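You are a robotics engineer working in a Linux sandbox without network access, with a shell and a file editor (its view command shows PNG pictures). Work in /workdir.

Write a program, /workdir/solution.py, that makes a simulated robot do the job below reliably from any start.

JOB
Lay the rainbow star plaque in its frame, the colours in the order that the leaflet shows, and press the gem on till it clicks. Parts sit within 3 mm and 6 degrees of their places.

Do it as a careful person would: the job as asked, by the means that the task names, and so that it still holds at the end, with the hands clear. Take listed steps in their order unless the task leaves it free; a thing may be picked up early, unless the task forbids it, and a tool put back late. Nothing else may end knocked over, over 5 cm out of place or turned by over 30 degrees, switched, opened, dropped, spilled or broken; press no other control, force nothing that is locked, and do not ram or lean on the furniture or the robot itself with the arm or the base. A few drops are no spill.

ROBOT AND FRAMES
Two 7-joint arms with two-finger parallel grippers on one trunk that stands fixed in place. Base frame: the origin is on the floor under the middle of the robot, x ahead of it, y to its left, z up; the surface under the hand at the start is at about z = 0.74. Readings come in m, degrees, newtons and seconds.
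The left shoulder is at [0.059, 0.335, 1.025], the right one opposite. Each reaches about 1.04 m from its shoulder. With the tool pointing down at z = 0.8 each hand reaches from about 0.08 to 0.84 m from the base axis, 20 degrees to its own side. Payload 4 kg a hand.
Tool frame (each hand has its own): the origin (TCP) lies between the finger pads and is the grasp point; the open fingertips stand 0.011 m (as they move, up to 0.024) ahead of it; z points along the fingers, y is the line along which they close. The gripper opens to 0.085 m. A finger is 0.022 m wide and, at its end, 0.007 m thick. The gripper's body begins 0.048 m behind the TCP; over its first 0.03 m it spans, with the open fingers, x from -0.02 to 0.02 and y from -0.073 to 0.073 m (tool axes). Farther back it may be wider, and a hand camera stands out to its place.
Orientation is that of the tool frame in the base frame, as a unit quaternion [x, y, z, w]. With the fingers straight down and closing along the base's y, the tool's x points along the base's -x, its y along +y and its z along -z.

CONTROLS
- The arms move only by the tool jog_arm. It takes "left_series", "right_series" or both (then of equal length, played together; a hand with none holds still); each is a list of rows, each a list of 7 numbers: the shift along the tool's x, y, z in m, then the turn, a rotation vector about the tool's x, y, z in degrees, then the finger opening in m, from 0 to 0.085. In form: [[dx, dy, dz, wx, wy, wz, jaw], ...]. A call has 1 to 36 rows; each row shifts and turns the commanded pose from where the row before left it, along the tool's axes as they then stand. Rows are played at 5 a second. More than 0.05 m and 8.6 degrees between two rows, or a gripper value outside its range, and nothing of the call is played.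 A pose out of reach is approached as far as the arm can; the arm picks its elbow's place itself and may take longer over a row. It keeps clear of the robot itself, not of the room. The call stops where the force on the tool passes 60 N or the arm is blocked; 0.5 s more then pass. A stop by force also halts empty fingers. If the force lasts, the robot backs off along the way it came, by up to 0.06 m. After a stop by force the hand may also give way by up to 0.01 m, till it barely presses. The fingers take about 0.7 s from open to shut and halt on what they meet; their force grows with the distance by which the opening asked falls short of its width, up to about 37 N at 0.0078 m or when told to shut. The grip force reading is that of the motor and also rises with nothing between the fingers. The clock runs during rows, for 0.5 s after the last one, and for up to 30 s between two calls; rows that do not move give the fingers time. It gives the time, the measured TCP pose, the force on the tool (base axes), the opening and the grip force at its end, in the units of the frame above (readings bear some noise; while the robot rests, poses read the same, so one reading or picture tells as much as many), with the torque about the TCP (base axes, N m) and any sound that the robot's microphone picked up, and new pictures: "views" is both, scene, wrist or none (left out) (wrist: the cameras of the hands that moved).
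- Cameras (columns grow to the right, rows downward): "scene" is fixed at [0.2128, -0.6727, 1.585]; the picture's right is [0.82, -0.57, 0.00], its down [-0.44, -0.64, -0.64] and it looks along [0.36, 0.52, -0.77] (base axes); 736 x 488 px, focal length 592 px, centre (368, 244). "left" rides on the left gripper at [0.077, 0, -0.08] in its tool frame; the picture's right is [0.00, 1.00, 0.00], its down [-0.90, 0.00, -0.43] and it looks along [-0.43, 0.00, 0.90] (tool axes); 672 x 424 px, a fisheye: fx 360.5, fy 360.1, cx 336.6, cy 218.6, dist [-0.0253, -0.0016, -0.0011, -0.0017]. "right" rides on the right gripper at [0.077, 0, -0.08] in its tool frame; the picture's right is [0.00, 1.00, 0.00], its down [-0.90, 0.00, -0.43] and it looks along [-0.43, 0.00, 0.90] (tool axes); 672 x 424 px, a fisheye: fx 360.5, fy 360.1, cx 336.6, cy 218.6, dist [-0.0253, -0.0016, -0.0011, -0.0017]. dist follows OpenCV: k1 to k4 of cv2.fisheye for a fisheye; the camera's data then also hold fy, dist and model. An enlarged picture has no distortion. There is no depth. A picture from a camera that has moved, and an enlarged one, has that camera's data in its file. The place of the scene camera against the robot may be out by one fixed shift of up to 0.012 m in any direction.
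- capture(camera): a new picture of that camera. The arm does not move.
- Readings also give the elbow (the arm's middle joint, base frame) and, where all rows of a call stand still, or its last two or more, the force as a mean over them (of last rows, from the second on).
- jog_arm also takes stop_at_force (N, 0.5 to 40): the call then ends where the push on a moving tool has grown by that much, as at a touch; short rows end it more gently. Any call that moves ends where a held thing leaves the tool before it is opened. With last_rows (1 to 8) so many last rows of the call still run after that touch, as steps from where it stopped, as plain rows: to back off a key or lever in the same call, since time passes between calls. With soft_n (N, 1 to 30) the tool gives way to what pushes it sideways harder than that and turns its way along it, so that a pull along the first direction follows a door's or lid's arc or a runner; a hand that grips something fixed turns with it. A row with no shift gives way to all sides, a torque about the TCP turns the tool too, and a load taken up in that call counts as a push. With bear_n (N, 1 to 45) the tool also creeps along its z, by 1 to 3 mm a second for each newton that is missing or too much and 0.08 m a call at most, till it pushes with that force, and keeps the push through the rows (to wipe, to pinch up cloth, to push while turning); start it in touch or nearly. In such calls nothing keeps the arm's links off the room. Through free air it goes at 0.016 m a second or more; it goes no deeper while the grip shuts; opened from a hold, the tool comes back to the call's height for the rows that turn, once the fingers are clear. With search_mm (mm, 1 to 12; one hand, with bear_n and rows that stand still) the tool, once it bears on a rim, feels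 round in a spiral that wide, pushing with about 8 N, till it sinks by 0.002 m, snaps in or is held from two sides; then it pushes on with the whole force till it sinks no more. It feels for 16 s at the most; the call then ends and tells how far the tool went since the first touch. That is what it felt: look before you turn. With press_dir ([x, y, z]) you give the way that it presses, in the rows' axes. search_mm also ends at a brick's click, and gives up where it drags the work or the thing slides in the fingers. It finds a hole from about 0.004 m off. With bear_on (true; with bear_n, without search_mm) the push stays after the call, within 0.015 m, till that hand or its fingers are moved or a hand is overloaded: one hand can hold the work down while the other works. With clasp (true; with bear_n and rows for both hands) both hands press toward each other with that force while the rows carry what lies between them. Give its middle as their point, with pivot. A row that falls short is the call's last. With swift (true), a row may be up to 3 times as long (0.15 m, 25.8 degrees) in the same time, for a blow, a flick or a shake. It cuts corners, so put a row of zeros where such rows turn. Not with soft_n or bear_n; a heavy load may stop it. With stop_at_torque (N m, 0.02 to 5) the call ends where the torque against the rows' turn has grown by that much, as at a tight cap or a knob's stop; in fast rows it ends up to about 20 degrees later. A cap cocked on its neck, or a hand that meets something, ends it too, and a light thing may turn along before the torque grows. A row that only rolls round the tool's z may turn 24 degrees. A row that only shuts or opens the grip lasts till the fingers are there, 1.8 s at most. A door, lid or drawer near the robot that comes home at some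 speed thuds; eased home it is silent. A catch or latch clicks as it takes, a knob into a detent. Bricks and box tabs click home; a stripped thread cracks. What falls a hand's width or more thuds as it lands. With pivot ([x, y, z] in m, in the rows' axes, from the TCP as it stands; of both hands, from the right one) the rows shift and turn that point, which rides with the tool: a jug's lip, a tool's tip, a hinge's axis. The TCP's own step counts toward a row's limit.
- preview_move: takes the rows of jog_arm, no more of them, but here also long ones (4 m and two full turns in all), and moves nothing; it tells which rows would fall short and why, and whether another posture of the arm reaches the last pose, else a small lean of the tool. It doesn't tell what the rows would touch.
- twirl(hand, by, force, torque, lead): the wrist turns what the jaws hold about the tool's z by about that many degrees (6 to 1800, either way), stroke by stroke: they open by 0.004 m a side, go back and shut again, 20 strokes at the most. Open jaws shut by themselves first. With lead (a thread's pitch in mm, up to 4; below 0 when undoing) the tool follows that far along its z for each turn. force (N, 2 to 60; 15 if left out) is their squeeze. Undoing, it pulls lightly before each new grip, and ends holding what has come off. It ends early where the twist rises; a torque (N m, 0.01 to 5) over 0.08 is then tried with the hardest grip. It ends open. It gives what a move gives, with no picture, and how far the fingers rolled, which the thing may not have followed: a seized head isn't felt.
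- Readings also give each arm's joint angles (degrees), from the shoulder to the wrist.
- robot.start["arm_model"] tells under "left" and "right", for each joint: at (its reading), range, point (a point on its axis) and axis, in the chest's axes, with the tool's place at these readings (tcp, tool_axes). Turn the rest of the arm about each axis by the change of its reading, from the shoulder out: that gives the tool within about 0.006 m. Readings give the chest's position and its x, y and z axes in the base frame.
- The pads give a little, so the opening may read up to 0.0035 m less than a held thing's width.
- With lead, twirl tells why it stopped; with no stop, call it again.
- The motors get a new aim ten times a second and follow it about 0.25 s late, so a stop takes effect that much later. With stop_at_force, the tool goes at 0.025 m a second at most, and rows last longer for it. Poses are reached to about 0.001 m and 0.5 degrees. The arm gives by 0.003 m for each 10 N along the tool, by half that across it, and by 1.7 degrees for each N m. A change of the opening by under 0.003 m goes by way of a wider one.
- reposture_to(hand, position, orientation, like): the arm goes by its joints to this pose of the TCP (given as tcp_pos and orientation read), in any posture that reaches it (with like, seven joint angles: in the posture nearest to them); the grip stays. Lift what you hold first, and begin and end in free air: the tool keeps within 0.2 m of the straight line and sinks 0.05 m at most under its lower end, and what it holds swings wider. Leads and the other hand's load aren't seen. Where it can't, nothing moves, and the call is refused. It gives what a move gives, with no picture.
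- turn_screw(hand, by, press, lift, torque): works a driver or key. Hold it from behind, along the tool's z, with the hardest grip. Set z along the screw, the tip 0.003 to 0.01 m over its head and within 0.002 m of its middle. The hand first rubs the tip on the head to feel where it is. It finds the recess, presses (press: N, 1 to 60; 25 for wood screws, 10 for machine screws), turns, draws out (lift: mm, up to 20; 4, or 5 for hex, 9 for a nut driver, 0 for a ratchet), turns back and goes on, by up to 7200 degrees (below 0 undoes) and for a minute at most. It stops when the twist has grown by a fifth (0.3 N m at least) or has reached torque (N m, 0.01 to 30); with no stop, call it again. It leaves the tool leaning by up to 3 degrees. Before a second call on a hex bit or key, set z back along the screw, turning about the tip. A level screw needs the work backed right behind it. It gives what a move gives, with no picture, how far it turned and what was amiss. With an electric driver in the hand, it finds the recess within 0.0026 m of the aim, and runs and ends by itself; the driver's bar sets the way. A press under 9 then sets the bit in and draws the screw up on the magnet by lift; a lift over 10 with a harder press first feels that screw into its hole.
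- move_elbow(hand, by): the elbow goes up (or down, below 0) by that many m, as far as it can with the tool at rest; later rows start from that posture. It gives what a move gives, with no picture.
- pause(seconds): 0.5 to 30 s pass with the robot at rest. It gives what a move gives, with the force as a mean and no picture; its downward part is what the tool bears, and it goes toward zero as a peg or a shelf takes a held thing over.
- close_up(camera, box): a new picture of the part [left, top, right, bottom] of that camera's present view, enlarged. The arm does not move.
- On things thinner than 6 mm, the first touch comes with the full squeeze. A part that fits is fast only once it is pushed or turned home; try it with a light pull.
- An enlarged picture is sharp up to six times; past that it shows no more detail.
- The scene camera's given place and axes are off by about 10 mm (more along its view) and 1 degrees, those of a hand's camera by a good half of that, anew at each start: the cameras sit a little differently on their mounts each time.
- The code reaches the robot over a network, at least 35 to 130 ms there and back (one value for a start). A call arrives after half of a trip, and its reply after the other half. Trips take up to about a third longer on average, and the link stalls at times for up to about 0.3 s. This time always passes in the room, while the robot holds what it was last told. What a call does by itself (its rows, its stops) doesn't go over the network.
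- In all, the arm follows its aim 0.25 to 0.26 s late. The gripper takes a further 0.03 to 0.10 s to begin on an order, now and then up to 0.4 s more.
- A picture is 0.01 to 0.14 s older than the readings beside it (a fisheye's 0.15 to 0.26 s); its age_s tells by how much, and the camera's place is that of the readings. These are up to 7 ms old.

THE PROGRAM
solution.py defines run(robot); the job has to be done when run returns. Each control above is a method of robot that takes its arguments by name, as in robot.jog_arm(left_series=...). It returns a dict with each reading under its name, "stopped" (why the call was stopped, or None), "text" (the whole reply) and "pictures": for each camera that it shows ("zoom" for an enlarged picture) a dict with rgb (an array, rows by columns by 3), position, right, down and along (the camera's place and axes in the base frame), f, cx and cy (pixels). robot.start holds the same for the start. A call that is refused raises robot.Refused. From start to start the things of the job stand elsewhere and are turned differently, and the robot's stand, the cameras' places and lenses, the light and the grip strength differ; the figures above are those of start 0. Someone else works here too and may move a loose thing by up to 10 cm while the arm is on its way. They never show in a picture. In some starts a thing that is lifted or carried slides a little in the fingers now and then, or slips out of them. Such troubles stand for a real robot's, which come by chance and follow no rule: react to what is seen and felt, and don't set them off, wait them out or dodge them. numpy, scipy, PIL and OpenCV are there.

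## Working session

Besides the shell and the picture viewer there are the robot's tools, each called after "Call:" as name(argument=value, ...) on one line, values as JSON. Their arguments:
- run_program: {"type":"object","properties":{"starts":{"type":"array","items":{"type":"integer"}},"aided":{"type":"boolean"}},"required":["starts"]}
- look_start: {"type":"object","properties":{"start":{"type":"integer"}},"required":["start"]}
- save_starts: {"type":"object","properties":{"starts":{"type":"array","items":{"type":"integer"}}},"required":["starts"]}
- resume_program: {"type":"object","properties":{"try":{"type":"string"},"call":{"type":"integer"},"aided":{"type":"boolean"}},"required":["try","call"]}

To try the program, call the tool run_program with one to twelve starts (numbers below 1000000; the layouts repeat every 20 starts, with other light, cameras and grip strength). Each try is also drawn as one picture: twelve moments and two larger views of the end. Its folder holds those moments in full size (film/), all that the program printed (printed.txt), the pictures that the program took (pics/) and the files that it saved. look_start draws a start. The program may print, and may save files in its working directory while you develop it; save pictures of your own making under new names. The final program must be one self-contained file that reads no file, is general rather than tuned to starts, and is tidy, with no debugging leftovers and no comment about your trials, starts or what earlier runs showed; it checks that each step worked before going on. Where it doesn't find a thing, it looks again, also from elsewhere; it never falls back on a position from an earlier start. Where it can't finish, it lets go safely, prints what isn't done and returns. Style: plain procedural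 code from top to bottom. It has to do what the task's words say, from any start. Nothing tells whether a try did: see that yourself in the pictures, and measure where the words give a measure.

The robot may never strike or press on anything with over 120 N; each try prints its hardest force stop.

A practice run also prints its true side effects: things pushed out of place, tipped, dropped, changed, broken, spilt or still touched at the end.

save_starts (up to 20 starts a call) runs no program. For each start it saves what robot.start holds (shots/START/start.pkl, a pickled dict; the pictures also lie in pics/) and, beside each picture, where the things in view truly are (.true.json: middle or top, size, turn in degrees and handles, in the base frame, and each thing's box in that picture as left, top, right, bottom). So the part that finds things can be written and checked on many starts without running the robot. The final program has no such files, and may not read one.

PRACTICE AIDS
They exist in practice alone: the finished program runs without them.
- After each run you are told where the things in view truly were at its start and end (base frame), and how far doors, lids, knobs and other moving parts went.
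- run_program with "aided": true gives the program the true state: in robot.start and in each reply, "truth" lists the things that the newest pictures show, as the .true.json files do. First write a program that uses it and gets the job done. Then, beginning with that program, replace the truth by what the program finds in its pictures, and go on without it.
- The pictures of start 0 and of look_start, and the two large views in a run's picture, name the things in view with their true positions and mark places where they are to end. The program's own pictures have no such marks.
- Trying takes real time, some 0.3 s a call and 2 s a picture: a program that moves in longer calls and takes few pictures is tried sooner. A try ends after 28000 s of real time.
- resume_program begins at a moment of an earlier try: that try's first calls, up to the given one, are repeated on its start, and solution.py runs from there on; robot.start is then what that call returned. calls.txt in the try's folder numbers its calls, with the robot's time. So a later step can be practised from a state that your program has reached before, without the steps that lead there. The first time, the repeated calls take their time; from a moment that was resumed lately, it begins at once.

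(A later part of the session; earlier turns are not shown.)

Call:
run_program(starts=[0], aided=true)

```text
start 0: the program ran to its end; ended at 94 s after 86 calls; force stops 0; side effects: none; picture: runs/004_start0/film.png
truly, at the start (base frame, m): plaque frame middle [0.614, -0.08, 0.759], turned -90.0 degrees; low diamond tile middle [0.378, 0.112, 0.746], turned 110.0 degrees; tall diamond tile middle [0.634, 0.117, 0.75], turned 165.0 degrees; low diamond tile middle [0.371, 0.211, 0.746], turned 114.0 degrees; tall diamond tile middle [0.414, -0.237, 0.75], turned -107.0 degrees; low diamond tile middle [0.5, 0.09, 0.746], turned -125.0 degrees; tall diamond tile middle [0.387, 0.038, 0.75], turned 6.0 degrees; low diamond tile middle [0.453, -0.148, 0.746], turned 112.0 degrees; tall diamond tile middle [0.756, -0.373, 0.75], turned 51.0 degrees; low diamond tile middle [0.514, -0.245, 0.746], turned -28.0 degrees; tall diamond tile middle [0.531, 0.193, 0.75], turned 6.0 degrees; low diamond tile middle [0.538, -0.339, 0.746], turned 30.0 degrees; tall diamond tile middle [0.699, -0.282, 0.75], turned -33.0 degrees; centre gem middle [0.453, -0.439, 0.748], turned -142.0 degrees; faceted bead middle [0.509, 0.324, 0.76], turned -90.0 degrees; large bead middle [0.559, 0.324, 0.763], turned -90.0 degrees
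truly, at the end (base frame, m): plaque frame middle [0.614, -0.08, 0.759], turned -90.0 degrees; low diamond tile middle [0.378, 0.112, 0.746], turned 110.0 degrees; tall diamond tile middle [0.634, 0.117, 0.75], turned 165.0 degrees; low diamond tile middle [0.371, 0.211, 0.746], turned 114.0 degrees; tall diamond tile middle [0.414, -0.237, 0.75], turned -107.0 degrees; low diamond tile middle [0.5, 0.09, 0.746], turned -125.0 degrees; tall diamond tile middle [0.387, 0.038, 0.75], turned 6.0 degrees; low diamond tile middle [0.453, -0.148, 0.746], turned 112.0 degrees; tall diamond tile middle [0.756, -0.373, 0.75], turned 51.0 degrees; low diamond tile middle [0.514, -0.245, 0.746], turned -28.0 degrees; tall diamond tile middle [0.531, 0.193, 0.75], turned 6.0 degrees; low diamond tile middle [0.538, -0.339, 0.746], turned 30.0 degrees; tall diamond tile middle [0.699, -0.282, 0.75], turned -33.0 degrees; centre gem middle [0.453, -0.439, 0.748], turned -142.0 degrees; thumb nut middle [0.484, -0.515, 0.745], turned -90.0 degrees; letter a block middle [0.554, -0.52, 0.753], turned -93.0 degrees
 [-0.14 -0.07 35.17] None [30.2, 73.6, -72.2, 51.0, 85.6, 95.6, 110.1] t 65.5
move6 left err [ 15.71 -36.9   -8.24] [ 0.05 -0.18 35.25] None [31.6, 74.4, -72.1, 46.9, 85.4, 95.3, 69.6] t 67.4
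  pause left err [ 15.51 -37.    -8.24] [ 0.07 -0.16 35.11] None [31.6, 74.4, -72.1, 47.0, 85.4, 95.3, 69.7] t 68.4
move4 left err [ -4.68 -23.6   -7.36] [-0.   -0.18 35.16] None [9.6, 72.4, -82.2, 70.4, 81.5, 78.1, 44.9] t 70.0
  pause left err [ -4.68 -23.7   -7.76] [ 0.   -0.2  35.06] None [9.7, 72.4, -82.2, 70.3, 81.5, 78.1, 45.0] t 71.0
move5 left err [-7.68  9.   -9.5 ] [-0.76 -3.45 38.05] None [25.5, 79.7, -88.9, 7.8, 70.4, 103.2, 105.3] t 73.3
  pause left err [-7.58  9.   -9.5 ] [-0.76 -3.45 38.05] None [25.5, 79.7, -88.9, 7.8, 70.4, 103.2, 105.2] t 74.4
move4 left err [  5.53 -46.   -18.  ] [-0.58 -3.62 38.42] None [29.7, 69.1, -83.6, 33.7, 76.4, 102.8, 78.1] t 76.0
  pause left err [  5.23 -46.1  -18.5 ] [-0.58 -3.5  38.31] None [29.7, 69.2, -83.7, 33.7, 76.4, 102.8, 78.1] t 77.0
move4 left err [ -1.06  -2.5  -13.03] [-0.7  -3.39 38.31] None [20.9, 79.6, -81.8, 41.4, 80.2, 91.3, 79.9] t 78.5
  pause left err [ -1.46  -2.6  -13.43] [-0.58 -3.39 38.31] None [21.0, 79.6, -81.8, 41.5, 80.2, 91.3, 79.7] t 79.5
move9 left err [-158.9 -135.1  -28.3] [-0.7  -3.5  38.42] None [-3.6, 56.3, -102.2, 103.8, 57.8, 93.5, 37.2] t 82.1
move1 left err [-159.  -135.9  -27.4] [-0.58 -3.5  38.31] None [-3.6, 56.3, -102.2, 103.5, 57.6, 93.7, 37.3] t 83.3
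move1 left err [-159.5 -136.2  -27. ] [-0.58 -3.5  38.31] None [-3.6, 56.2, -102.2, 103.6, 57.5, 93.7, 37.3] t 84.4
move1 left err [-159.5 -136.7  -27. ] [-0.58 -3.5  38.31] None [-3.6, 56.2, -102.2, 103.6, 57.5, 93.7, 37.3] t 85.6
move1 left err [-158.7 -136.8  -27.1] [-0.7  -3.39 38.31] None [-3.5, 56.3, -102.2, 103.4, 57.6, 93.7, 37.4] t 86.7
move1 left err [-158.5 -137.9  -26. ] [-0.58 -3.5  38.31] None [-3.3, 56.2, -102.1, 103.1, 57.6, 93.8, 37.5] t 87.9
move1 left err [-158.5 -137.4  -26.1] [-0.58 -3.5  38.31] None [-3.3, 56.2, -102.1, 103.1, 57.6, 93.8, 37.5] t 89.0
move1 left err [-159.2 -137.7  -26.1] [-0.58 -3.5  38.31] None [-3.4, 56.1, -102.1, 103.3, 57.5, 93.8, 37.4] t 90.2
move1 left err [-159.8 -137.6  -25.1] [-0.58 -3.5  38.31] None [-3.2, 56.0, -102.1, 103.1, 57.4, 93.8, 37.4] t 91.4
move1 left err [-159.9 -138.1  -24.9] [-0.58 -3.5  38.31] None [-3.5, 56.0, -102.3, 103.3, 57.3, 93.8, 37.4] t 92.5
move1 left err [-158.1 -138.   -23.8] [-0.58 -3.5  38.31] None [-3.2, 56.0, -102.1, 102.7, 57.4, 94.0, 37.8] t 93.7
```

```bash
cd /workdir; cat runs/004_start0/printed.txt
```

```text
move7 left err [-0.1 -0.2 -2.5] [-0.11 -0.11  0.  ] None [-69.8, 18.1, -71.1, 97.7, 17.5, 76.7, 175.5] t 2.1
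move8 right err [-1.27 -0.7  -2.9 ] [0.   0.11 0.11] None [2.5, 55.8, -52.0, 68.0, 42.4, 74.9, 128.3] t 4.3
  pause right err [-0.87 -0.6  -2.6 ] [ 0.   -0.11  0.  ] None [2.4, 55.7, -52.0, 68.2, 42.5, 74.7, 128.2] t 5.3
  pause right err [-0.87 -0.6  -2.6 ] [ 0.   -0.11  0.  ] None [2.4, 55.7, -52.0, 68.2, 42.5, 74.7, 128.2] t 6.4
move6 right err [-0.58 -0.32 -0.47] [-0.17  0.19  0.08] None [7.5, 55.1, -42.8, 64.4, 35.6, 73.0, 87.7] t 8.2
  pause right err [-0.08 -1.02 -0.77] [-0.11  0.04  0.23] None [7.4, 55.2, -42.8, 64.3, 35.7, 73.0, 88.0] t 9.2
  pause right err [-0.08 -1.12 -0.67] [-0.11  0.04  0.23] None [7.4, 55.2, -42.8, 64.3, 35.7, 73.0, 88.0] t 10.3
move6 right err [0.7  0.07 0.3 ] [ 0.08 -0.08  0.16] None [12.8, 53.9, -32.5, 58.9, 26.9, 73.6, 48.6] t 12.1
  pause right err [ 0.9  -0.43 -0.3 ] [0.16 0.   0.16] None [12.7, 54.0, -32.6, 58.9, 26.9, 73.7, 48.8] t 13.2
  pause right err [ 0.9  -0.43 -0.3 ] [0.16 0.   0.16] None [12.7, 54.0, -32.6, 58.9, 26.9, 73.7, 48.8] t 14.2
move7 right err [ 0.19 -0.62  0.32] [ 0.12 -0.04 -0.07] None [12.7, 40.0, -32.8, 98.8, 54.7, 40.6, 59.8] t 16.2
  pause right err [ 0.29 -0.62  0.32] [ 0.12 -0.04 -0.07] None [12.7, 40.0, -32.8, 98.8, 54.7, 40.6, 59.8] t 17.3
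  pause right err [ 0.29 -0.62  0.32] [ 0.12 -0.04 -0.07] None [12.7, 40.0, -32.8, 98.8, 54.7, 40.6, 59.8] t 18.3
move6 right err [-0.69 -0.4  -0.44] [-0.04  0.19  0.23] None [6.4, 42.5, -41.8, 99.1, 59.8, 45.6, 100.7] t 20.1
  pause right err [-0.59 -0.3  -0.44] [-0.02  0.19  0.11] None [6.4, 42.5, -41.8, 99.0, 59.8, 45.6, 100.6] t 21.2
move4 right err [-1.58 -1.1  -0.76] [ 0.25  0.3  -0.4 ] None [15.2, 58.2, -47.0, 63.5, 51.8, 83.1, 139.0] t 22.6
  pause right err [-1.68 -1.1  -0.76] [-0.05  0.04 -0.27] None [15.4, 58.1, -46.9, 63.8, 52.0, 83.0, 138.8] t 23.6
move5 right err [-2.68  0.5  -0.5 ] [ 0.16 -1.36  0.9 ] None [18.9, 77.4, -47.8, 5.7, 39.1, 115.9, 155.4] t 25.4
  pause right err [-2.48  0.   -0.5 ] [-0.09 -1.36  0.83] None [18.9, 77.4, -47.7, 5.7, 39.2, 115.8, 155.4] t 26.5
move4 right err [-3.77 -1.8  -3.2 ] [-0.11 -1.6   0.46] None [1.9, 43.8, -52.0, 72.1, 35.0, 78.4, 128.6] t 28.8
  pause right err [-3.47 -1.9  -3.8 ] [-0.11 -1.38  0.57] None [2.0, 44.0, -52.0, 71.9, 35.0, 78.6, 128.7] t 29.8
move4 right err [-1.36 -0.8   0.37] [-0.11 -1.26  0.57] None [4.7, 58.8, -45.5, 67.0, 41.7, 68.8, 130.9] t 31.2
  pause right err [-1.86 -1.1   0.57] [-0.11 -1.38  0.57] None [4.7, 58.7, -45.5, 67.3, 41.8, 68.5, 130.8] t 32.3
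move6 right err [-5.4  2.1 -5.5] [-0.11 -1.49  0.57] None [-19.1, 33.0, -59.2, 88.2, 30.1, 74.3, 136.8] t 34.3
move1 right err [-5.   1.9 -6. ] [-0.11 -1.38  0.57] None [-19.0, 33.2, -59.2, 88.1, 30.1, 74.4, 136.8] t 35.4
move1 right err [-5.   1.4 -5.9] [-0.11 -1.38  0.57] None [-19.0, 33.2, -59.2, 88.1, 30.1, 74.4, 136.8] t 36.6
move1 right err [-4.1  0.1 -4.8] [-0.11 -1.38  0.57] None [-19.0, 33.2, -59.2, 87.9, 30.1, 74.6, 137.0] t 37.7
move1 right err [-4.9 -0.2 -4.9] [-0.11 -1.38  0.57] None [-19.2, 33.1, -59.2, 88.0, 30.0, 74.6, 137.0] t 38.9
move1 right err [-4.9  0.4 -4.9] [-0.11 -1.38  0.57] None [-19.2, 33.1, -59.2, 88.0, 30.0, 74.6, 137.0] t 40.0
move1 right err [-5.4 -0.1 -4.8] [-0.11 -1.38  0.57] None [-19.4, 33.0, -59.3, 88.2, 30.0, 74.5, 137.1] t 41.2
move1 right err [-4.7  0.  -3.7] [-0.11 -1.38  0.57] None [-19.2, 33.0, -59.3, 87.9, 30.0, 74.7, 137.1] t 42.4
move1 right err [-3.6 -1.2 -3.7] [-0.11 -1.38  0.57] None [-19.5, 33.1, -59.2, 87.8, 30.0, 74.8, 137.4] t 43.5
move1 right err [-4.  -1.2 -3.8] [-0.11 -1.38  0.57] None [-19.2, 33.1, -59.2, 87.8, 30.0, 74.8, 137.1] t 44.7
move1 right err [-3.8 -0.5 -5. ] [-0.11 -1.38  0.57] None [-19.4, 33.2, -59.2, 87.9, 30.0, 74.6, 137.3] t 45.8
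move7 right err [ 0.3  1.2 -5.6] [ 0.11 -1.49  0.69] None [-75.4, 26.6, -86.7, 99.2, 27.4, 78.8, 164.7] t 47.8
move15 left err [ 1.83 -0.7  -0.4 ] [0.23 0.11 0.11] None [26.2, 65.1, -45.0, 38.1, 40.0, 86.5, 127.9] t 51.3
  pause left err [ 1.43 -0.3   0.  ] [0. 0. 0.] None [25.9, 64.8, -45.1, 38.8, 40.0, 86.0, 127.7] t 52.4
  pause left err [ 1.43 -0.2  -0.1 ] [0.   0.   0.11] None [25.9, 64.8, -45.1, 38.8, 40.0, 86.0, 127.7] t 53.4
move6 left err [ 0.92  1.28 -0.47] [-0.11  0.04 -0.18] None [22.9, 66.4, -50.4, 40.3, 44.9, 85.8, 172.4] t 55.2
  pause left err [ 0.62  0.88 -0.57] [-0.11  0.04 -0.03] None [22.9, 66.4, -50.3, 40.3, 44.9, 85.7, 172.2] t 56.3
  pause left err [ 0.62  0.88 -0.57] [-0.11  0.04 -0.03] None [22.9, 66.4, -50.3, 40.3, 44.9, 85.8, 172.2] t 57.4
move6 left err [-10.8   -7.43  -8.1 ] [-0.08  0.25 35.23] None [19.6, 76.0, -85.4, 39.4, 77.4, 97.9, 175.4] t 59.2
  pause left err [-10.7   -7.53  -7.8 ] [-0.08  0.08 35.23] None [19.6, 76.0, -85.3, 39.4, 77.3, 97.9, 175.4] t 60.2
  pause left err [-10.7   -7.53  -7.9 ] [-0.08  0.08 35.23] None [19.6, 76.0, -85.3, 39.4, 77.3, 97.9, 175.4] t 61.3
move7 left err [  7.19 -38.72  -7.58] [-0.09 -0.22 35.29] None [30.3, 73.6, -72.1, 51.0, 85.6, 95.7, 110.1] t 63.4
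  pause left err [  7.09 -38.72  -7.58] [-0.14 -0.07 35.17] None [30.2, 73.6, -72.2, 51.0, 85.6, 95.6, 110.1] t 64.5
  pause left err [  7.09 -38.72  -7.58] [-0.14 -0.07 35.17] None [30.2, 73.6, -72.2, 51.0, 85.6, 95.6, 110.1] t 65.5
move6 left err [ 15.71 -36.9   -8.24] [ 0.05 -0.18 35.25] None [31.6, 74.4, -72.1, 46.9, 85.4, 95.3, 69.6] t 67.4
  pause left err [ 15.51 -37.    -8.24] [ 0.07 -0.16 35.11] None [31.6, 74.4, -72.1, 47.0, 85.4, 95.3, 69.7] t 68.4
move4 left err [ -4.68 -23.6   -7.36] [-0.   -0.18 35.16] None [9.6, 72.4, -82.2, 70.4, 81.5, 78.1, 44.9] t 70.0
  pause left err [ -4.68 -23.7   -7.76] [ 0.   -0.2  35.06] None [9.7, 72.4, -82.2, 70.3, 81.5, 78.1, 45.0] t 71.0
move5 left err [-7.68  9.   -9.5 ] [-0.76 -3.45 38.05] None [25.5, 79.7, -88.9, 7.8, 70.4, 103.2, 105.3] t 73.3
  pause left err [-7.58  9.   -9.5 ] [-0.76 -3.45 38.05] None [25.5, 79.7, -88.9, 7.8, 70.4, 103.2, 105.2] t 74.4
move4 left err [  5.53 -46.   -18.  ] [-0.58 -3.62 38.42] None [29.7, 69.1, -83.6, 33.7, 76.4, 102.8, 78.1] t 76.0
  pause left err [  5.23 -46.1  -18.5 ] [-0.58 -3.5  38.31] None [29.7, 69.2, -83.7, 33.7, 76.4, 102.8, 78.1] t 77.0
move4 left err [ -1.06  -2.5  -13.03] [-0.7  -3.39 38.31] None [20.9, 79.6, -81.8, 41.4, 80.2, 91.3, 79.9] t 78.5
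  pause left err [ -1.46  -2.6  -13.43] [-0.58 -3.39 38.31] None [21.0, 79.6, -81.8, 41.5, 80.2, 91.3, 79.7] t 79.5
move9 left err [-158.9 -135.1  -28.3] [-0.7  -3.5  38.42] None [-3.6, 56.3, -102.2, 103.8, 57.8, 93.5, 37.2] t 82.1
move1 left err [-159.  -135.9  -27.4] [-0.58 -3.5  38.31] None [-3.6, 56.3, -102.2, 103.5, 57.6, 93.7, 37.3] t 83.3
move1 left err [-159.5 -136.2  -27. ] [-0.58 -3.5  38.31] None [-3.6, 56.2, -102.2, 103.6, 57.5, 93.7, 37.3] t 84.4
move1 left err [-159.5 -136.7  -27. ] [-0.58 -3.5  38.31] None [-3.6, 56.2, -102.2, 103.6, 57.5, 93.7, 37.3] t 85.6
move1 left err [-158.7 -136.8  -27.1] [-0.7  -3.39 38.31] None [-3.5, 56.3, -102.2, 103.4, 57.6, 93.7, 37.4] t 86.7
move1 left err [-158.5 -137.9  -26. ] [-0.58 -3.5  38.31] None [-3.3, 56.2, -102.1, 103.1, 57.6, 93.8, 37.5] t 87.9
move1 left err [-158.5 -137.4  -26.1] [-0.58 -3.5  38.31] None [-3.3, 56.2, -102.1, 103.1, 57.6, 93.8, 37.5] t 89.0
move1 left err [-159.2 -137.7  -26.1] [-0.58 -3.5  38.31] None [-3.4, 56.1, -102.1, 103.3, 57.5, 93.8, 37.4] t 90.2
move1 left err [-159.8 -137.6  -25.1] [-0.58 -3.5  38.31] None [-3.2, 56.0, -102.1, 103.1, 57.4, 93.8, 37.4] t 91.4
move1 left err [-159.9 -138.1  -24.9] [-0.58 -3.5  38.31] None [-3.5, 56.0, -102.3, 103.3, 57.3, 93.8, 37.4] t 92.5
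move1 left err [-158.1 -138.   -23.8] [-0.58 -3.5  38.31] None [-3.2, 56.0, -102.1, 102.7, 57.4, 94.0, 37.8] t 93.7
```

```bash
cd /workdir; python3 -c "
from PIL import Image
M=Image.new('RGB',(448*4,283*5))
for s in range(20):
    M.paste(Image.open(f'shots/{s}/pics/000_{[\"left\",\"right\"][s%2]}.png').resize((448,283),Image.LANCZOS),(448*(s%4),283*(s//4)))
M.save('pics/m.png')
import pickle
d=pickle.load(open('runs/004_start0/data.pkl','rb'))
M=Image.new('RGB',(300*6,300*3))
for s,(h,r,p) in enumerate(d):
    M.paste(Image.fromarray(p['rgb']).resize((300,300),Image.LANCZOS),(300*(s%6),300*(s//6)))
M.save('pics/m2.png')
"
```

```text
(no output)
```

View /workdir/pics/m.png

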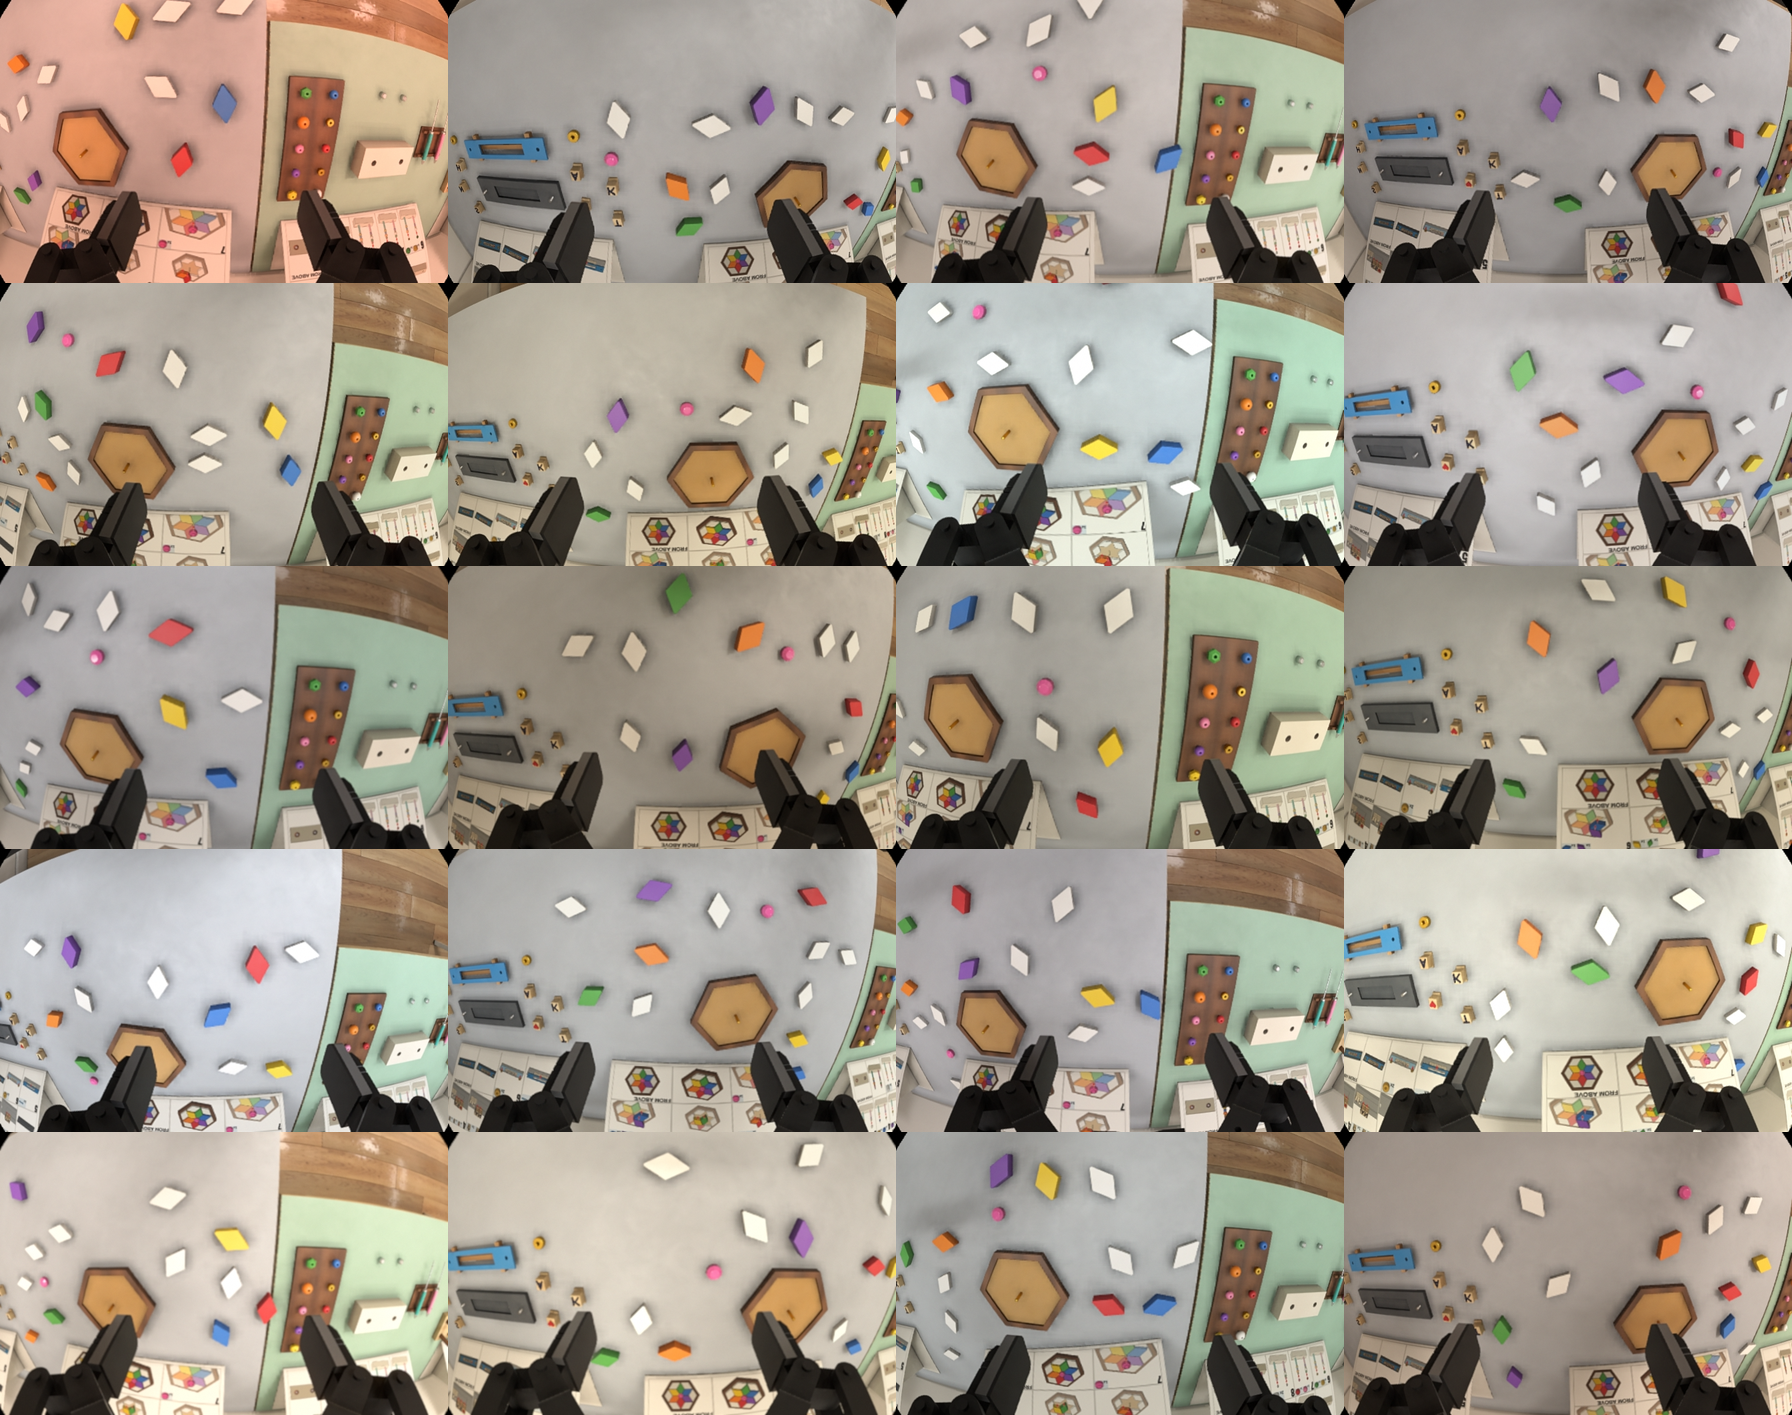

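View /workdir/pics/m2.png

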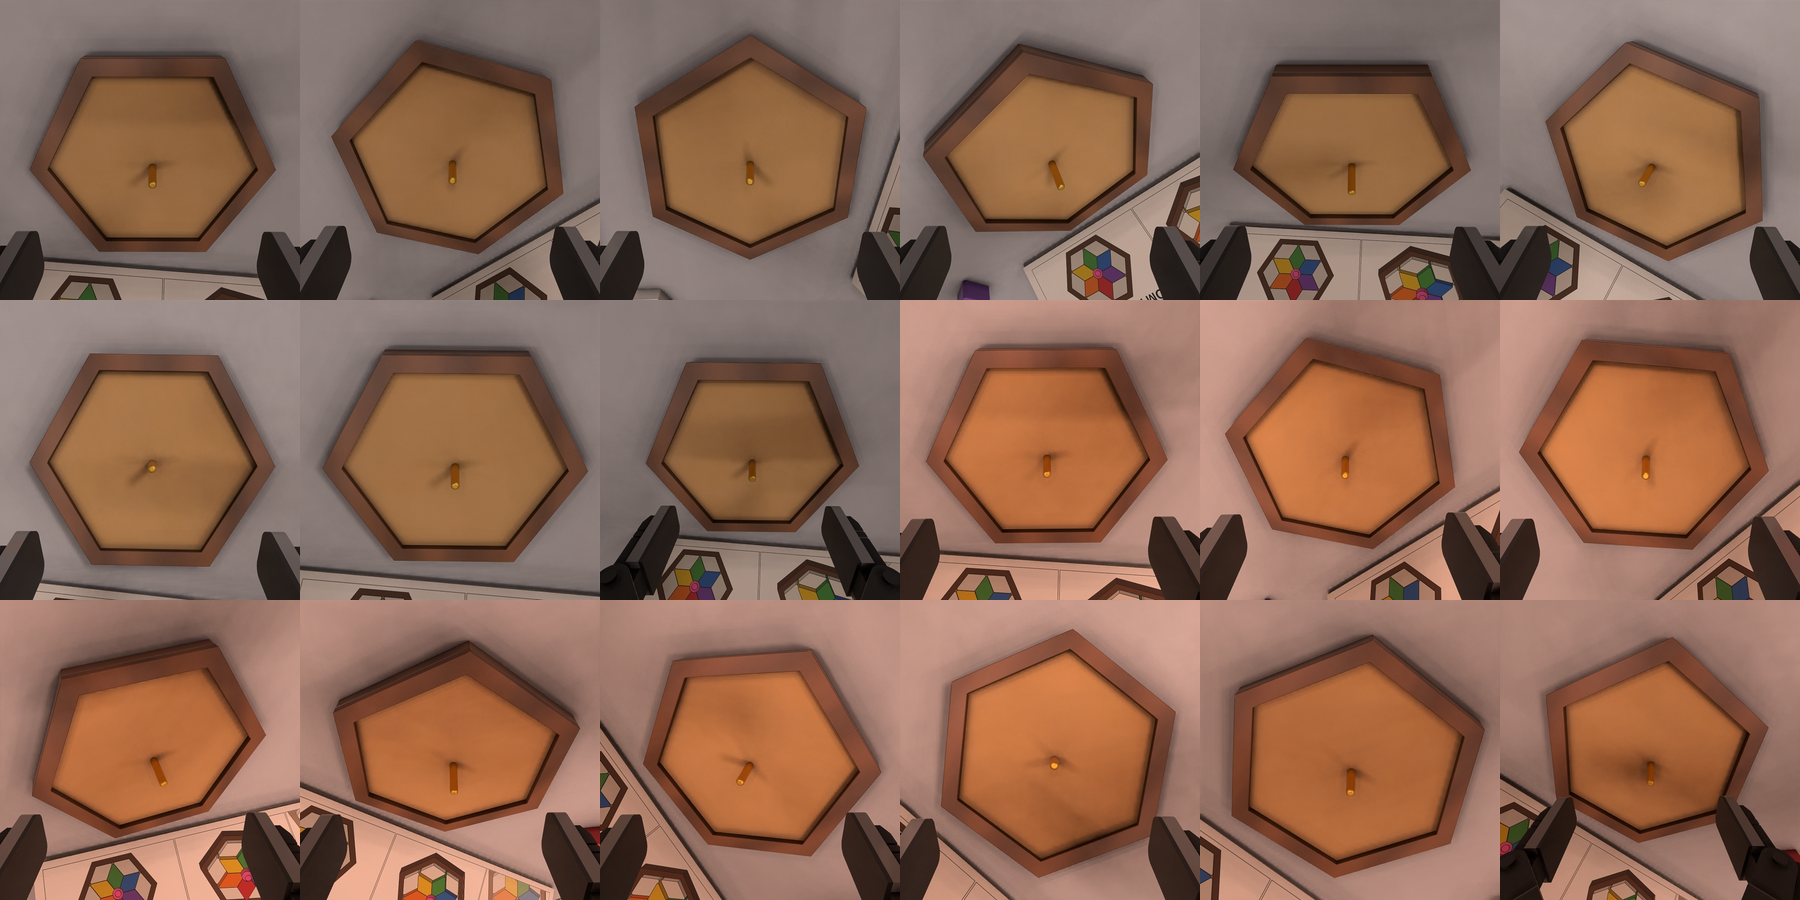

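```bash
cd /workdir; cat > dev/metro.py <<'EOF'
import numpy as np, pickle, cv2, sys
from scipy.spatial.transform import Rotation as Rot
from scipy.optimize import least_squares
from scipy.ndimage import map_coordinates, gaussian_filter1d
D=pickle.load(open('runs/004_start0/data.pkl','rb'))
def cam(p,c):
    R=np.array([p['right'],p['down'],p['along']]).T
    u,_,v=np.linalg.svd(R);R=u@v
    return p['position']+R@c[:3], R@Rot.from_rotvec(c[3:]).as_matrix()
def proj(p,c,X):
    o,R=cam(p,c); q=(X-o)@R
    return q[...,:2]/q[...,2:]*p['f']+[p['cx'],p['cy']]
def hexa(fp,A,z):
    a=fp[2]+np.radians(30+60*np.arange(6)); r=A/np.cos(np.pi/6)
    return np.c_[fp[0]+r*np.cos(a),fp[1]+r*np.sin(a),np.full(6,z)]
def edges(x,p,c):
    fp=x[:3];zt,Ao,Ai,zf=x[3:7]
    out=[]
    for kind,(A,z) in enumerate([(Ao,zt),(Ai,zt),(Ai,zf)]):
        H=hexa(fp,A,z)
        for k in range(6): out.append((kind,k,H[k-1],H[k]))
    return out
def search(p,c,x,L):
    im=(p['rgb'].astype(np.float32)/255)**2.2
    o,_=cam(p,c); obs=[]
    for i,(kind,k,A,B) in enumerate(edges(x,p,c)):
        n=np.array([np.cos(x[2]+np.radians(60*k)),np.sin(x[2]+np.radians(60*k)),0])
        side=(o-A)@n
        if kind==0 and side>-0.003: continue
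        if kind>=1 and side>-0.035 and not (kind==1 and side>0.004): continue
        a,b=proj(p,c,np.array([A,B])); t=(b-a)/np.linalg.norm(b-a); nn=np.array([-t[1],t[0]])
        if nn@(proj(p,c,A+n*0.001)-a)<0: nn=-nn
        for s in np.linspace(0.12,0.88,8):
            m=a+(b-a)*s; off=np.arange(-L,L+.01,0.25)
            P=m+off[:,None,None]*nn+np.arange(-5,6)[None,:,None]*t
            if P.min()<0 or P.max()>671: continue
            pr=np.stack([map_coordinates(im[...,j],[P[...,1],P[...,0]],order=1).mean(1) for j in range(3)],1)**(1/2.2)
            g=gaussian_filter1d(pr,3,axis=0,order=1)
            if kind==0: sc=g[:,2]
            elif kind==2 or side>0: sc=-g[:,0]-g[:,1]
            else: sc=g[:,0]+g[:,1]
            j=np.argmax(sc[1:-1])+1
            d=0.5*(sc[j-1]-sc[j+1])/(sc[j-1]-2*sc[j]+sc[j+1])
            if abs(d)<1: obs.append((i,m+nn*(off[j]+d*.25),side))
    return obs
def res(p,c,x,obs):
    E=edges(x,p,c); P=proj(p,c,np.array([[e[2],e[3]] for e in E]))
    i=np.array([o[0] for o in obs]);m=np.array([o[1] for o in obs])
    a=P[i,0];t=P[i,1]-a;t/=np.linalg.norm(t,axis=1)[:,None]
    return (m-a)[:,0]*t[:,1]-(m-a)[:,1]*t[:,0]
x=np.r_[0.614,-0.08,0,0.754,0.0815,0.070,0.747,np.zeros(12)]
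C=lambda x,h: x[7:13] if h=='left' else x[13:19]
for L in (25,15,8,4,3):
    O=[search(p,C(x,h),x,L) for h,r,p in D]
    f=lambda x: np.concatenate([res(p,C(x,h),x,o) for (h,r,p),o in zip(D,O)])
    s=least_squares(f,x,loss='soft_l1',f_scale=0.5,x_scale=1e-3); x=s.x
    print(L,np.round(x[:7]*1000,2),np.median(abs(s.fun)),np.std(s.fun))
print(np.round(x[7:]*1000,2).reshape(2,6))
for (h,r,p),o in zip(D,O):
    f=lambda y: res(p,C(x,h),np.r_[y,x[4:7]] if 0 else np.r_[y[:4],x[4:6],x[6]+y[3]-x[3]],o)
    s=least_squares(f,x[:4],loss='soft_l1',f_scale=0.5,x_scale=1e-3)
    Rt=Rot.from_quat(r[h+'_orientation']).as_matrix(); oo,R=cam(p,np.zeros(6))
    print(h,np.round((s.x-x[:4])*1000,2),np.median(abs(s.fun)).round(2),np.round(Rt.T@(oo-r[h+'_tcp_pos'])*1000,2),np.round(Rot.from_matrix(Rt.T@R).as_rotvec(degrees=True),2))
for kind in range(3):
  for sg in (-1,1):
    v=np.concatenate([res(p,C(x,h),x,o)[[(q[0]//6==kind and q[2]*sg>0) for q in o]] for (h,r,p),o in zip(D,O)])
    if len(v): print(kind,sg,len(v),np.median(v),np.std(v))
EOF
python3 dev/metro.py
```

```text
25 [ 6.1384e+02 -8.0790e+01 -1.5000e-01  7.5426e+02  8.1150e+01  6.9410e+01
  7.4931e+02] 0.4605844314172458 8.859919822643208
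15 [613.83 -80.85   2.32 754.2   81.31  69.42 749.4 ] 0.41019991888344265 1.8120631782184693
8 [613.84 -80.84   1.85 754.18  81.36  69.47 749.38] 0.40965385753768757 1.2129674261551397
4 [613.83 -80.83   1.87 754.15  81.29  69.41 749.35] 0.3931604121824357 0.6984981159229129
3 [613.83 -80.81   1.72 754.18  81.32  69.45 749.37] 0.3960151310233435 0.651091463895536
[[ 2.3  -0.68 -5.05  5.59  3.77  6.53]
 [ 0.44 -5.86 -2.66 -1.4  -3.5  -2.95]]
right [-0.17 -0.17  0.28 -0.05] 0.12 [ 77.24  -1.2  -79.15] [-19.89 -19.94  88.39]
right [ 0.13 -0.15  0.35  0.11] 0.1 [ 76.17  -0.69 -79.26] [-19.92 -20.    88.34]
right [ 0.33 -0.07 -0.28  0.37] 0.1 [ 76.43  -0.18 -79.28] [-20.12 -20.09  88.35]
right [0.15 0.06 0.84 0.14] 0.14 [ 76.41  -1.07 -79.09] [-19.95 -20.05  88.31]
right [-0.09  0.07  1.04 -0.32] 0.1 [ 77.53  -0.62 -78.95] [-19.92 -20.07  88.39]
right [-0.09  0.02  0.63 -0.03] 0.1 [ 77.23  -0.5  -79.11] [-19.97 -20.02  88.4 ]
right [-0.02 -0.26 -0.16  0.31] 0.14 [ 76.77  -1.18 -79.21] [-19.99 -20.02  88.36]
right [ 0.09 -0.    0.53 -0.13] 0.1 [ 77.24  -1.17 -79.07] [-19.93 -19.99  88.39]
right [ 0.03 -0.08  0.18 -0.18] 0.11 [ 77.03  -0.78 -79.17] [-19.96 -20.01  88.37]
left [-0.    0.07  0.2  -0.09] 0.09 [ 77.1   -0.35 -79.8 ] [-19.91 -20.05  88.43]
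left [-0.52  0.39  0.03  0.  ] 0.09 [ 7.687e+01 -4.000e-02 -7.966e+01] [-19.96 -20.1   88.43]
left [-0.28 -0.08  0.25  0.19] 0.11 [ 76.53  -0.27 -79.97] [-19.92 -20.02  88.33]
left [ 0.    0.23 -0.03 -0.43] 0.17 [ 77.14  -0.42 -79.67] [-20.01 -20.05  88.29]
left [ 0.04  0.3  -0.21 -0.24] 0.17 [ 7.749e+01 -3.000e-02 -7.982e+01] [-19.92 -19.97  88.33]
left [0.35 0.16 0.32 0.12] 0.1 [ 77.3   -0.29 -79.7 ] [-19.95 -19.85  88.3 ]
left [-0.02 -0.06  0.22  0.3 ] 0.15 [ 77.42  -0.27 -79.55] [-19.91 -20.04  88.3 ]
left [ 0.33  0.36  0.37 -0.37] 0.11 [ 76.96   0.27 -79.66] [-19.85 -19.88  88.33]
left [ 0.25  0.15 -0.53  0.  ] 0.14 [ 77.02  -0.25 -79.9 ] [-19.91 -19.99  88.3 ]
0 -1 672 0.0342092865296415 0.620207063050353
1 -1 544 -0.12939059035028766 0.6038701298995981
1 1 208 0.48108375173354767 0.8876000464273828
2 -1 544 -0.02629457013265757 0.5308987948781707
```

```bash
cd /workdir; cat >> dev/metro.py <<'EOF'
print('--- free poses')
def refit(tag,D2,fs=False):
    global proj
    x0=np.r_[x,0,0]
    def pp(p,h,y):
        q=dict(p); k=1+y[19 if h=='left' else 20]*fs; q['f']=p['f']*k; return q
    f=lambda y: np.concatenate([res(pp(p,h,y),C(y,h),y,o) for (h,r,p),o in zip(D2,O)])
    s=least_squares(f,x0,loss='soft_l1',f_scale=0.5,x_scale=1e-3); y=s.x
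    print(tag,np.round(y*1000,2),np.median(abs(s.fun)),np.std(s.fun))
    out=[]
    for (h,r,p),o in zip(D2,O):
        f=lambda u: res(pp(p,h,y),C(y,h),np.r_[u[:4],y[4:6],y[6]+u[3]-y[3]],o)
        s=least_squares(f,y[:4],loss='soft_l1',f_scale=0.5,x_scale=1e-3)
        out.append((s.x-y[:4])*1000)
    print(np.round(out,2).T, np.std(out,0))
np.set_printoptions(suppress=True,linewidth=200)
refit('cam+f',D,True)
Rc=np.array([[0,1,0],[-0.9028,0,-0.43],[-0.43,0,0.9028]]).T
D2=[]
for h,r,p in D:
    q=dict(p);Rt=Rot.from_quat(r[h+'_orientation']).as_matrix()
    q['position']=np.array(r[h+'_tcp_pos'])+Rt@[0.077,0,-0.08]; q['right'],q['down'],q['along']=(Rt@Rc).T
    D2.append((h,r,q))
refit('tcp',D2)
D3=[]
for h,r,p in D:
    q=dict(p);Rt=np.array([p['right'],p['down'],p['along']]).T@Rc.T
    q['position']=np.array(r[h+'_tcp_pos'])+Rt@[0.077,0,-0.08]
    D3.append((h,r,q))
    print(np.round((q['position']-p['position'])*1000,2),np.round(Rt.T@(q['position']-p['position'])*1000,2), r[h+'_tcp_pos'],r[h+'_joint angles'])
refit('tcp pos, cam axes',D3)
EOF
python3 dev/metro.py | sed -n '/--- free/,$p'
```

```text
--- free poses
cam+f [613.85 -80.83   1.71 753.93  80.62  68.84 749.17   2.29  -0.71  -4.86   5.34   3.71   6.43   0.41  -5.8   -2.43  -1.36  -3.41  -2.96   9.07   8.88] 0.40529142605491497 0.6443563031803543
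[[-0.2   0.11  0.31  0.15 -0.08 -0.11 -0.02  0.12 -0.    0.   -0.52 -0.28 -0.01  0.03  0.33  0.    0.35  0.17]
 [-0.17 -0.15 -0.08  0.05  0.08  0.03 -0.25 -0.   -0.08  0.09  0.42 -0.06  0.2   0.27  0.15 -0.07  0.38  0.1 ]
 [ 0.24  0.24 -0.31  0.91  1.08  0.41 -0.14  0.51  0.17  0.45  0.22  0.6   0.02  0.15  0.45  0.33  0.54 -0.25]
 [-0.06  0.11  0.36  0.17 -0.3  -0.04  0.28 -0.16 -0.17 -0.07  0.02  0.2  -0.39 -0.22  0.12  0.28 -0.41  0.01]] [0.21306442 0.17848349 0.35227421 0.22289018]
tcp [614.02 -79.81   2.53 755.14  81.38  69.51 750.31   1.97   0.69  -5.83   9.24   6.71   5.27   1.    -5.11  -2.91   0.72  -6.17  -3.87   0.     0.  ] 0.3709255620658336 0.6623293345304083
[[ 0.33  0.06  0.07  0.11  0.1  -0.22 -0.14  0.28  0.06  0.05 -0.26  0.13 -0.15  0.05  0.16 -0.14  0.26 -0.03]
 [ 0.04 -0.18 -0.04  0.23  0.01 -0.14 -0.12  0.03 -0.22  0.27  0.14 -0.28 -0.13 -0.01  0.22  0.25  0.08 -0.11]
 [-0.08 -1.03 -0.76 -0.77  0.42  0.02 -0.53  0.22 -0.35  2.1   2.33  0.47  0.86  0.9  -0.53 -0.73  0.25 -0.38]
 [ 0.11  0.05 -0.15  0.14 -0.12 -0.19  0.2  -0.26 -0.15 -0.23 -0.1  -0.07 -0.47 -0.09  0.18  0.25 -0.18 -0.01]] [0.16444923 0.1653382  0.91734543 0.18249905]
[0.34 1.26 0.94] [-0.34  1.26 -0.94] [0.5898, -0.0806, 0.8781] [2.4, 55.7, -52.0, 68.2, 42.5, 74.7, 128.2]
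[-0.06  1.09  0.74] [ 0.8   0.73 -0.75] [0.6008, -0.068, 0.87] [7.4, 55.2, -42.8, 64.3, 35.7, 73.0, 88.0]
[0.13 0.81 0.49] [ 0.81  0.13 -0.49] [0.6149, -0.0571, 0.8804] [12.7, 54.0, -32.6, 58.9, 26.9, 73.7, 48.8]
[-0.04  1.24  0.91] [ 0.64  1.11 -0.85] [0.5582, -0.0687, 0.8581] [12.7, 40.0, -32.8, 98.8, 54.7, 40.6, 59.8]
[0.12 0.79 1.12] [-0.49  0.79 -1.01] [0.5547, -0.0803, 0.8566] [6.4, 42.5, -41.8, 99.0, 59.8, 45.6, 100.6]
[-0.06  0.8   0.67] [-0.21  0.58 -0.85] [0.5842, -0.0581, 0.8658] [15.4, 58.1, -46.9, 63.8, 52.0, 83.0, 138.8]
[-0.05  1.2   0.78] [ 0.28  1.2  -0.73] [0.6343, -0.08, 0.8803] [18.9, 77.4, -47.7, 5.7, 39.2, 115.8, 155.4]
[0.22 1.24 0.95] [-0.25  1.24 -0.95] [0.5442, -0.0819, 0.9672] [2.0, 44.0, -52.0, 71.9, 35.0, 78.6, 128.7]
[-0.02  0.83  0.8 ] [-0.01  0.83 -0.81] [0.6127, -0.0811, 0.8311] [4.7, 58.7, -45.5, 67.3, 41.8, 68.5, 130.8]
[0.09 0.54 0.19] [-0.09  0.53 -0.19] [0.5921, -0.0802, 0.8806] [25.9, 64.8, -45.1, 38.8, 40.0, 86.0, 127.7]
[0.01 0.33 0.25] [ 0.22  0.24 -0.25] [0.6015, -0.066, 0.8701] [22.9, 66.4, -50.3, 40.3, 44.9, 85.8, 172.2]
[0.01 0.57 0.03] [ 0.46  0.34 -0.03] [0.6033, -0.0642, 0.8728] [19.6, 76.0, -85.3, 39.4, 77.3, 97.9, 175.4]
[-0.    0.31  0.31] [-0.03  0.37 -0.22] [0.565, -0.1068, 0.8502] [30.2, 73.6, -72.2, 51.0, 85.6, 95.6, 110.1]
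[0.34 0.26 0.39] [-0.53  0.01 -0.22] [0.5708, -0.117, 0.8488] [31.6, 74.4, -72.1, 47.0, 85.4, 95.3, 69.7]
[0.09 0.46 0.38] [-0.43  0.08 -0.42] [0.5812, -0.0807, 0.8588] [9.7, 72.4, -82.2, 70.3, 81.5, 78.1, 45.0]
[0.19 0.59 0.29] [-0.4   0.33 -0.44] [0.6292, -0.071, 0.8713] [25.5, 79.7, -88.9, 7.8, 70.4, 103.2, 105.2]
[ 0.27 -0.16  0.54] [-0.14 -0.31 -0.52] [0.5529, -0.1261, 0.9525] [29.7, 69.2, -83.7, 33.7, 76.4, 102.8, 78.1]
[-0.12  0.22  0.13] [-0.05  0.24 -0.13] [0.6131, -0.0826, 0.8171] [21.0, 79.6, -81.8, 41.5, 80.2, 91.3, 79.7]
tcp pos, cam axes [613.93 -80.02   1.78 754.87  81.39  69.5  750.07   1.95  -0.24  -5.61   6.11   6.71   6.78   0.81  -5.42  -2.69   0.28  -5.81  -2.64   0.     0.  ] 0.2819211532612611 0.534646420687006
[[ 0.15 -0.09  0.13  0.09  0.17 -0.09 -0.13  0.25  0.07  0.1  -0.25  0.03 -0.11  0.03  0.03  0.01  0.16 -0.05]
 [ 0.07 -0.06 -0.14  0.26 -0.11 -0.15 -0.07  0.02 -0.16  0.25  0.12 -0.14 -0.    0.04  0.23  0.21  0.   -0.15]
 [-0.49 -0.64 -1.07 -0.33 -0.42 -0.54 -0.63 -0.34 -0.7   0.52  0.54  0.56  0.85  1.08  0.72  0.1   0.78  0.36]
 [ 0.03  0.   -0.    0.12 -0.07 -0.13  0.22 -0.26 -0.17 -0.14  0.   -0.02 -0.23 -0.06  0.13  0.31 -0.17 -0.04]] [0.12460153 0.14468922 0.6405466  0.14801496]
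```

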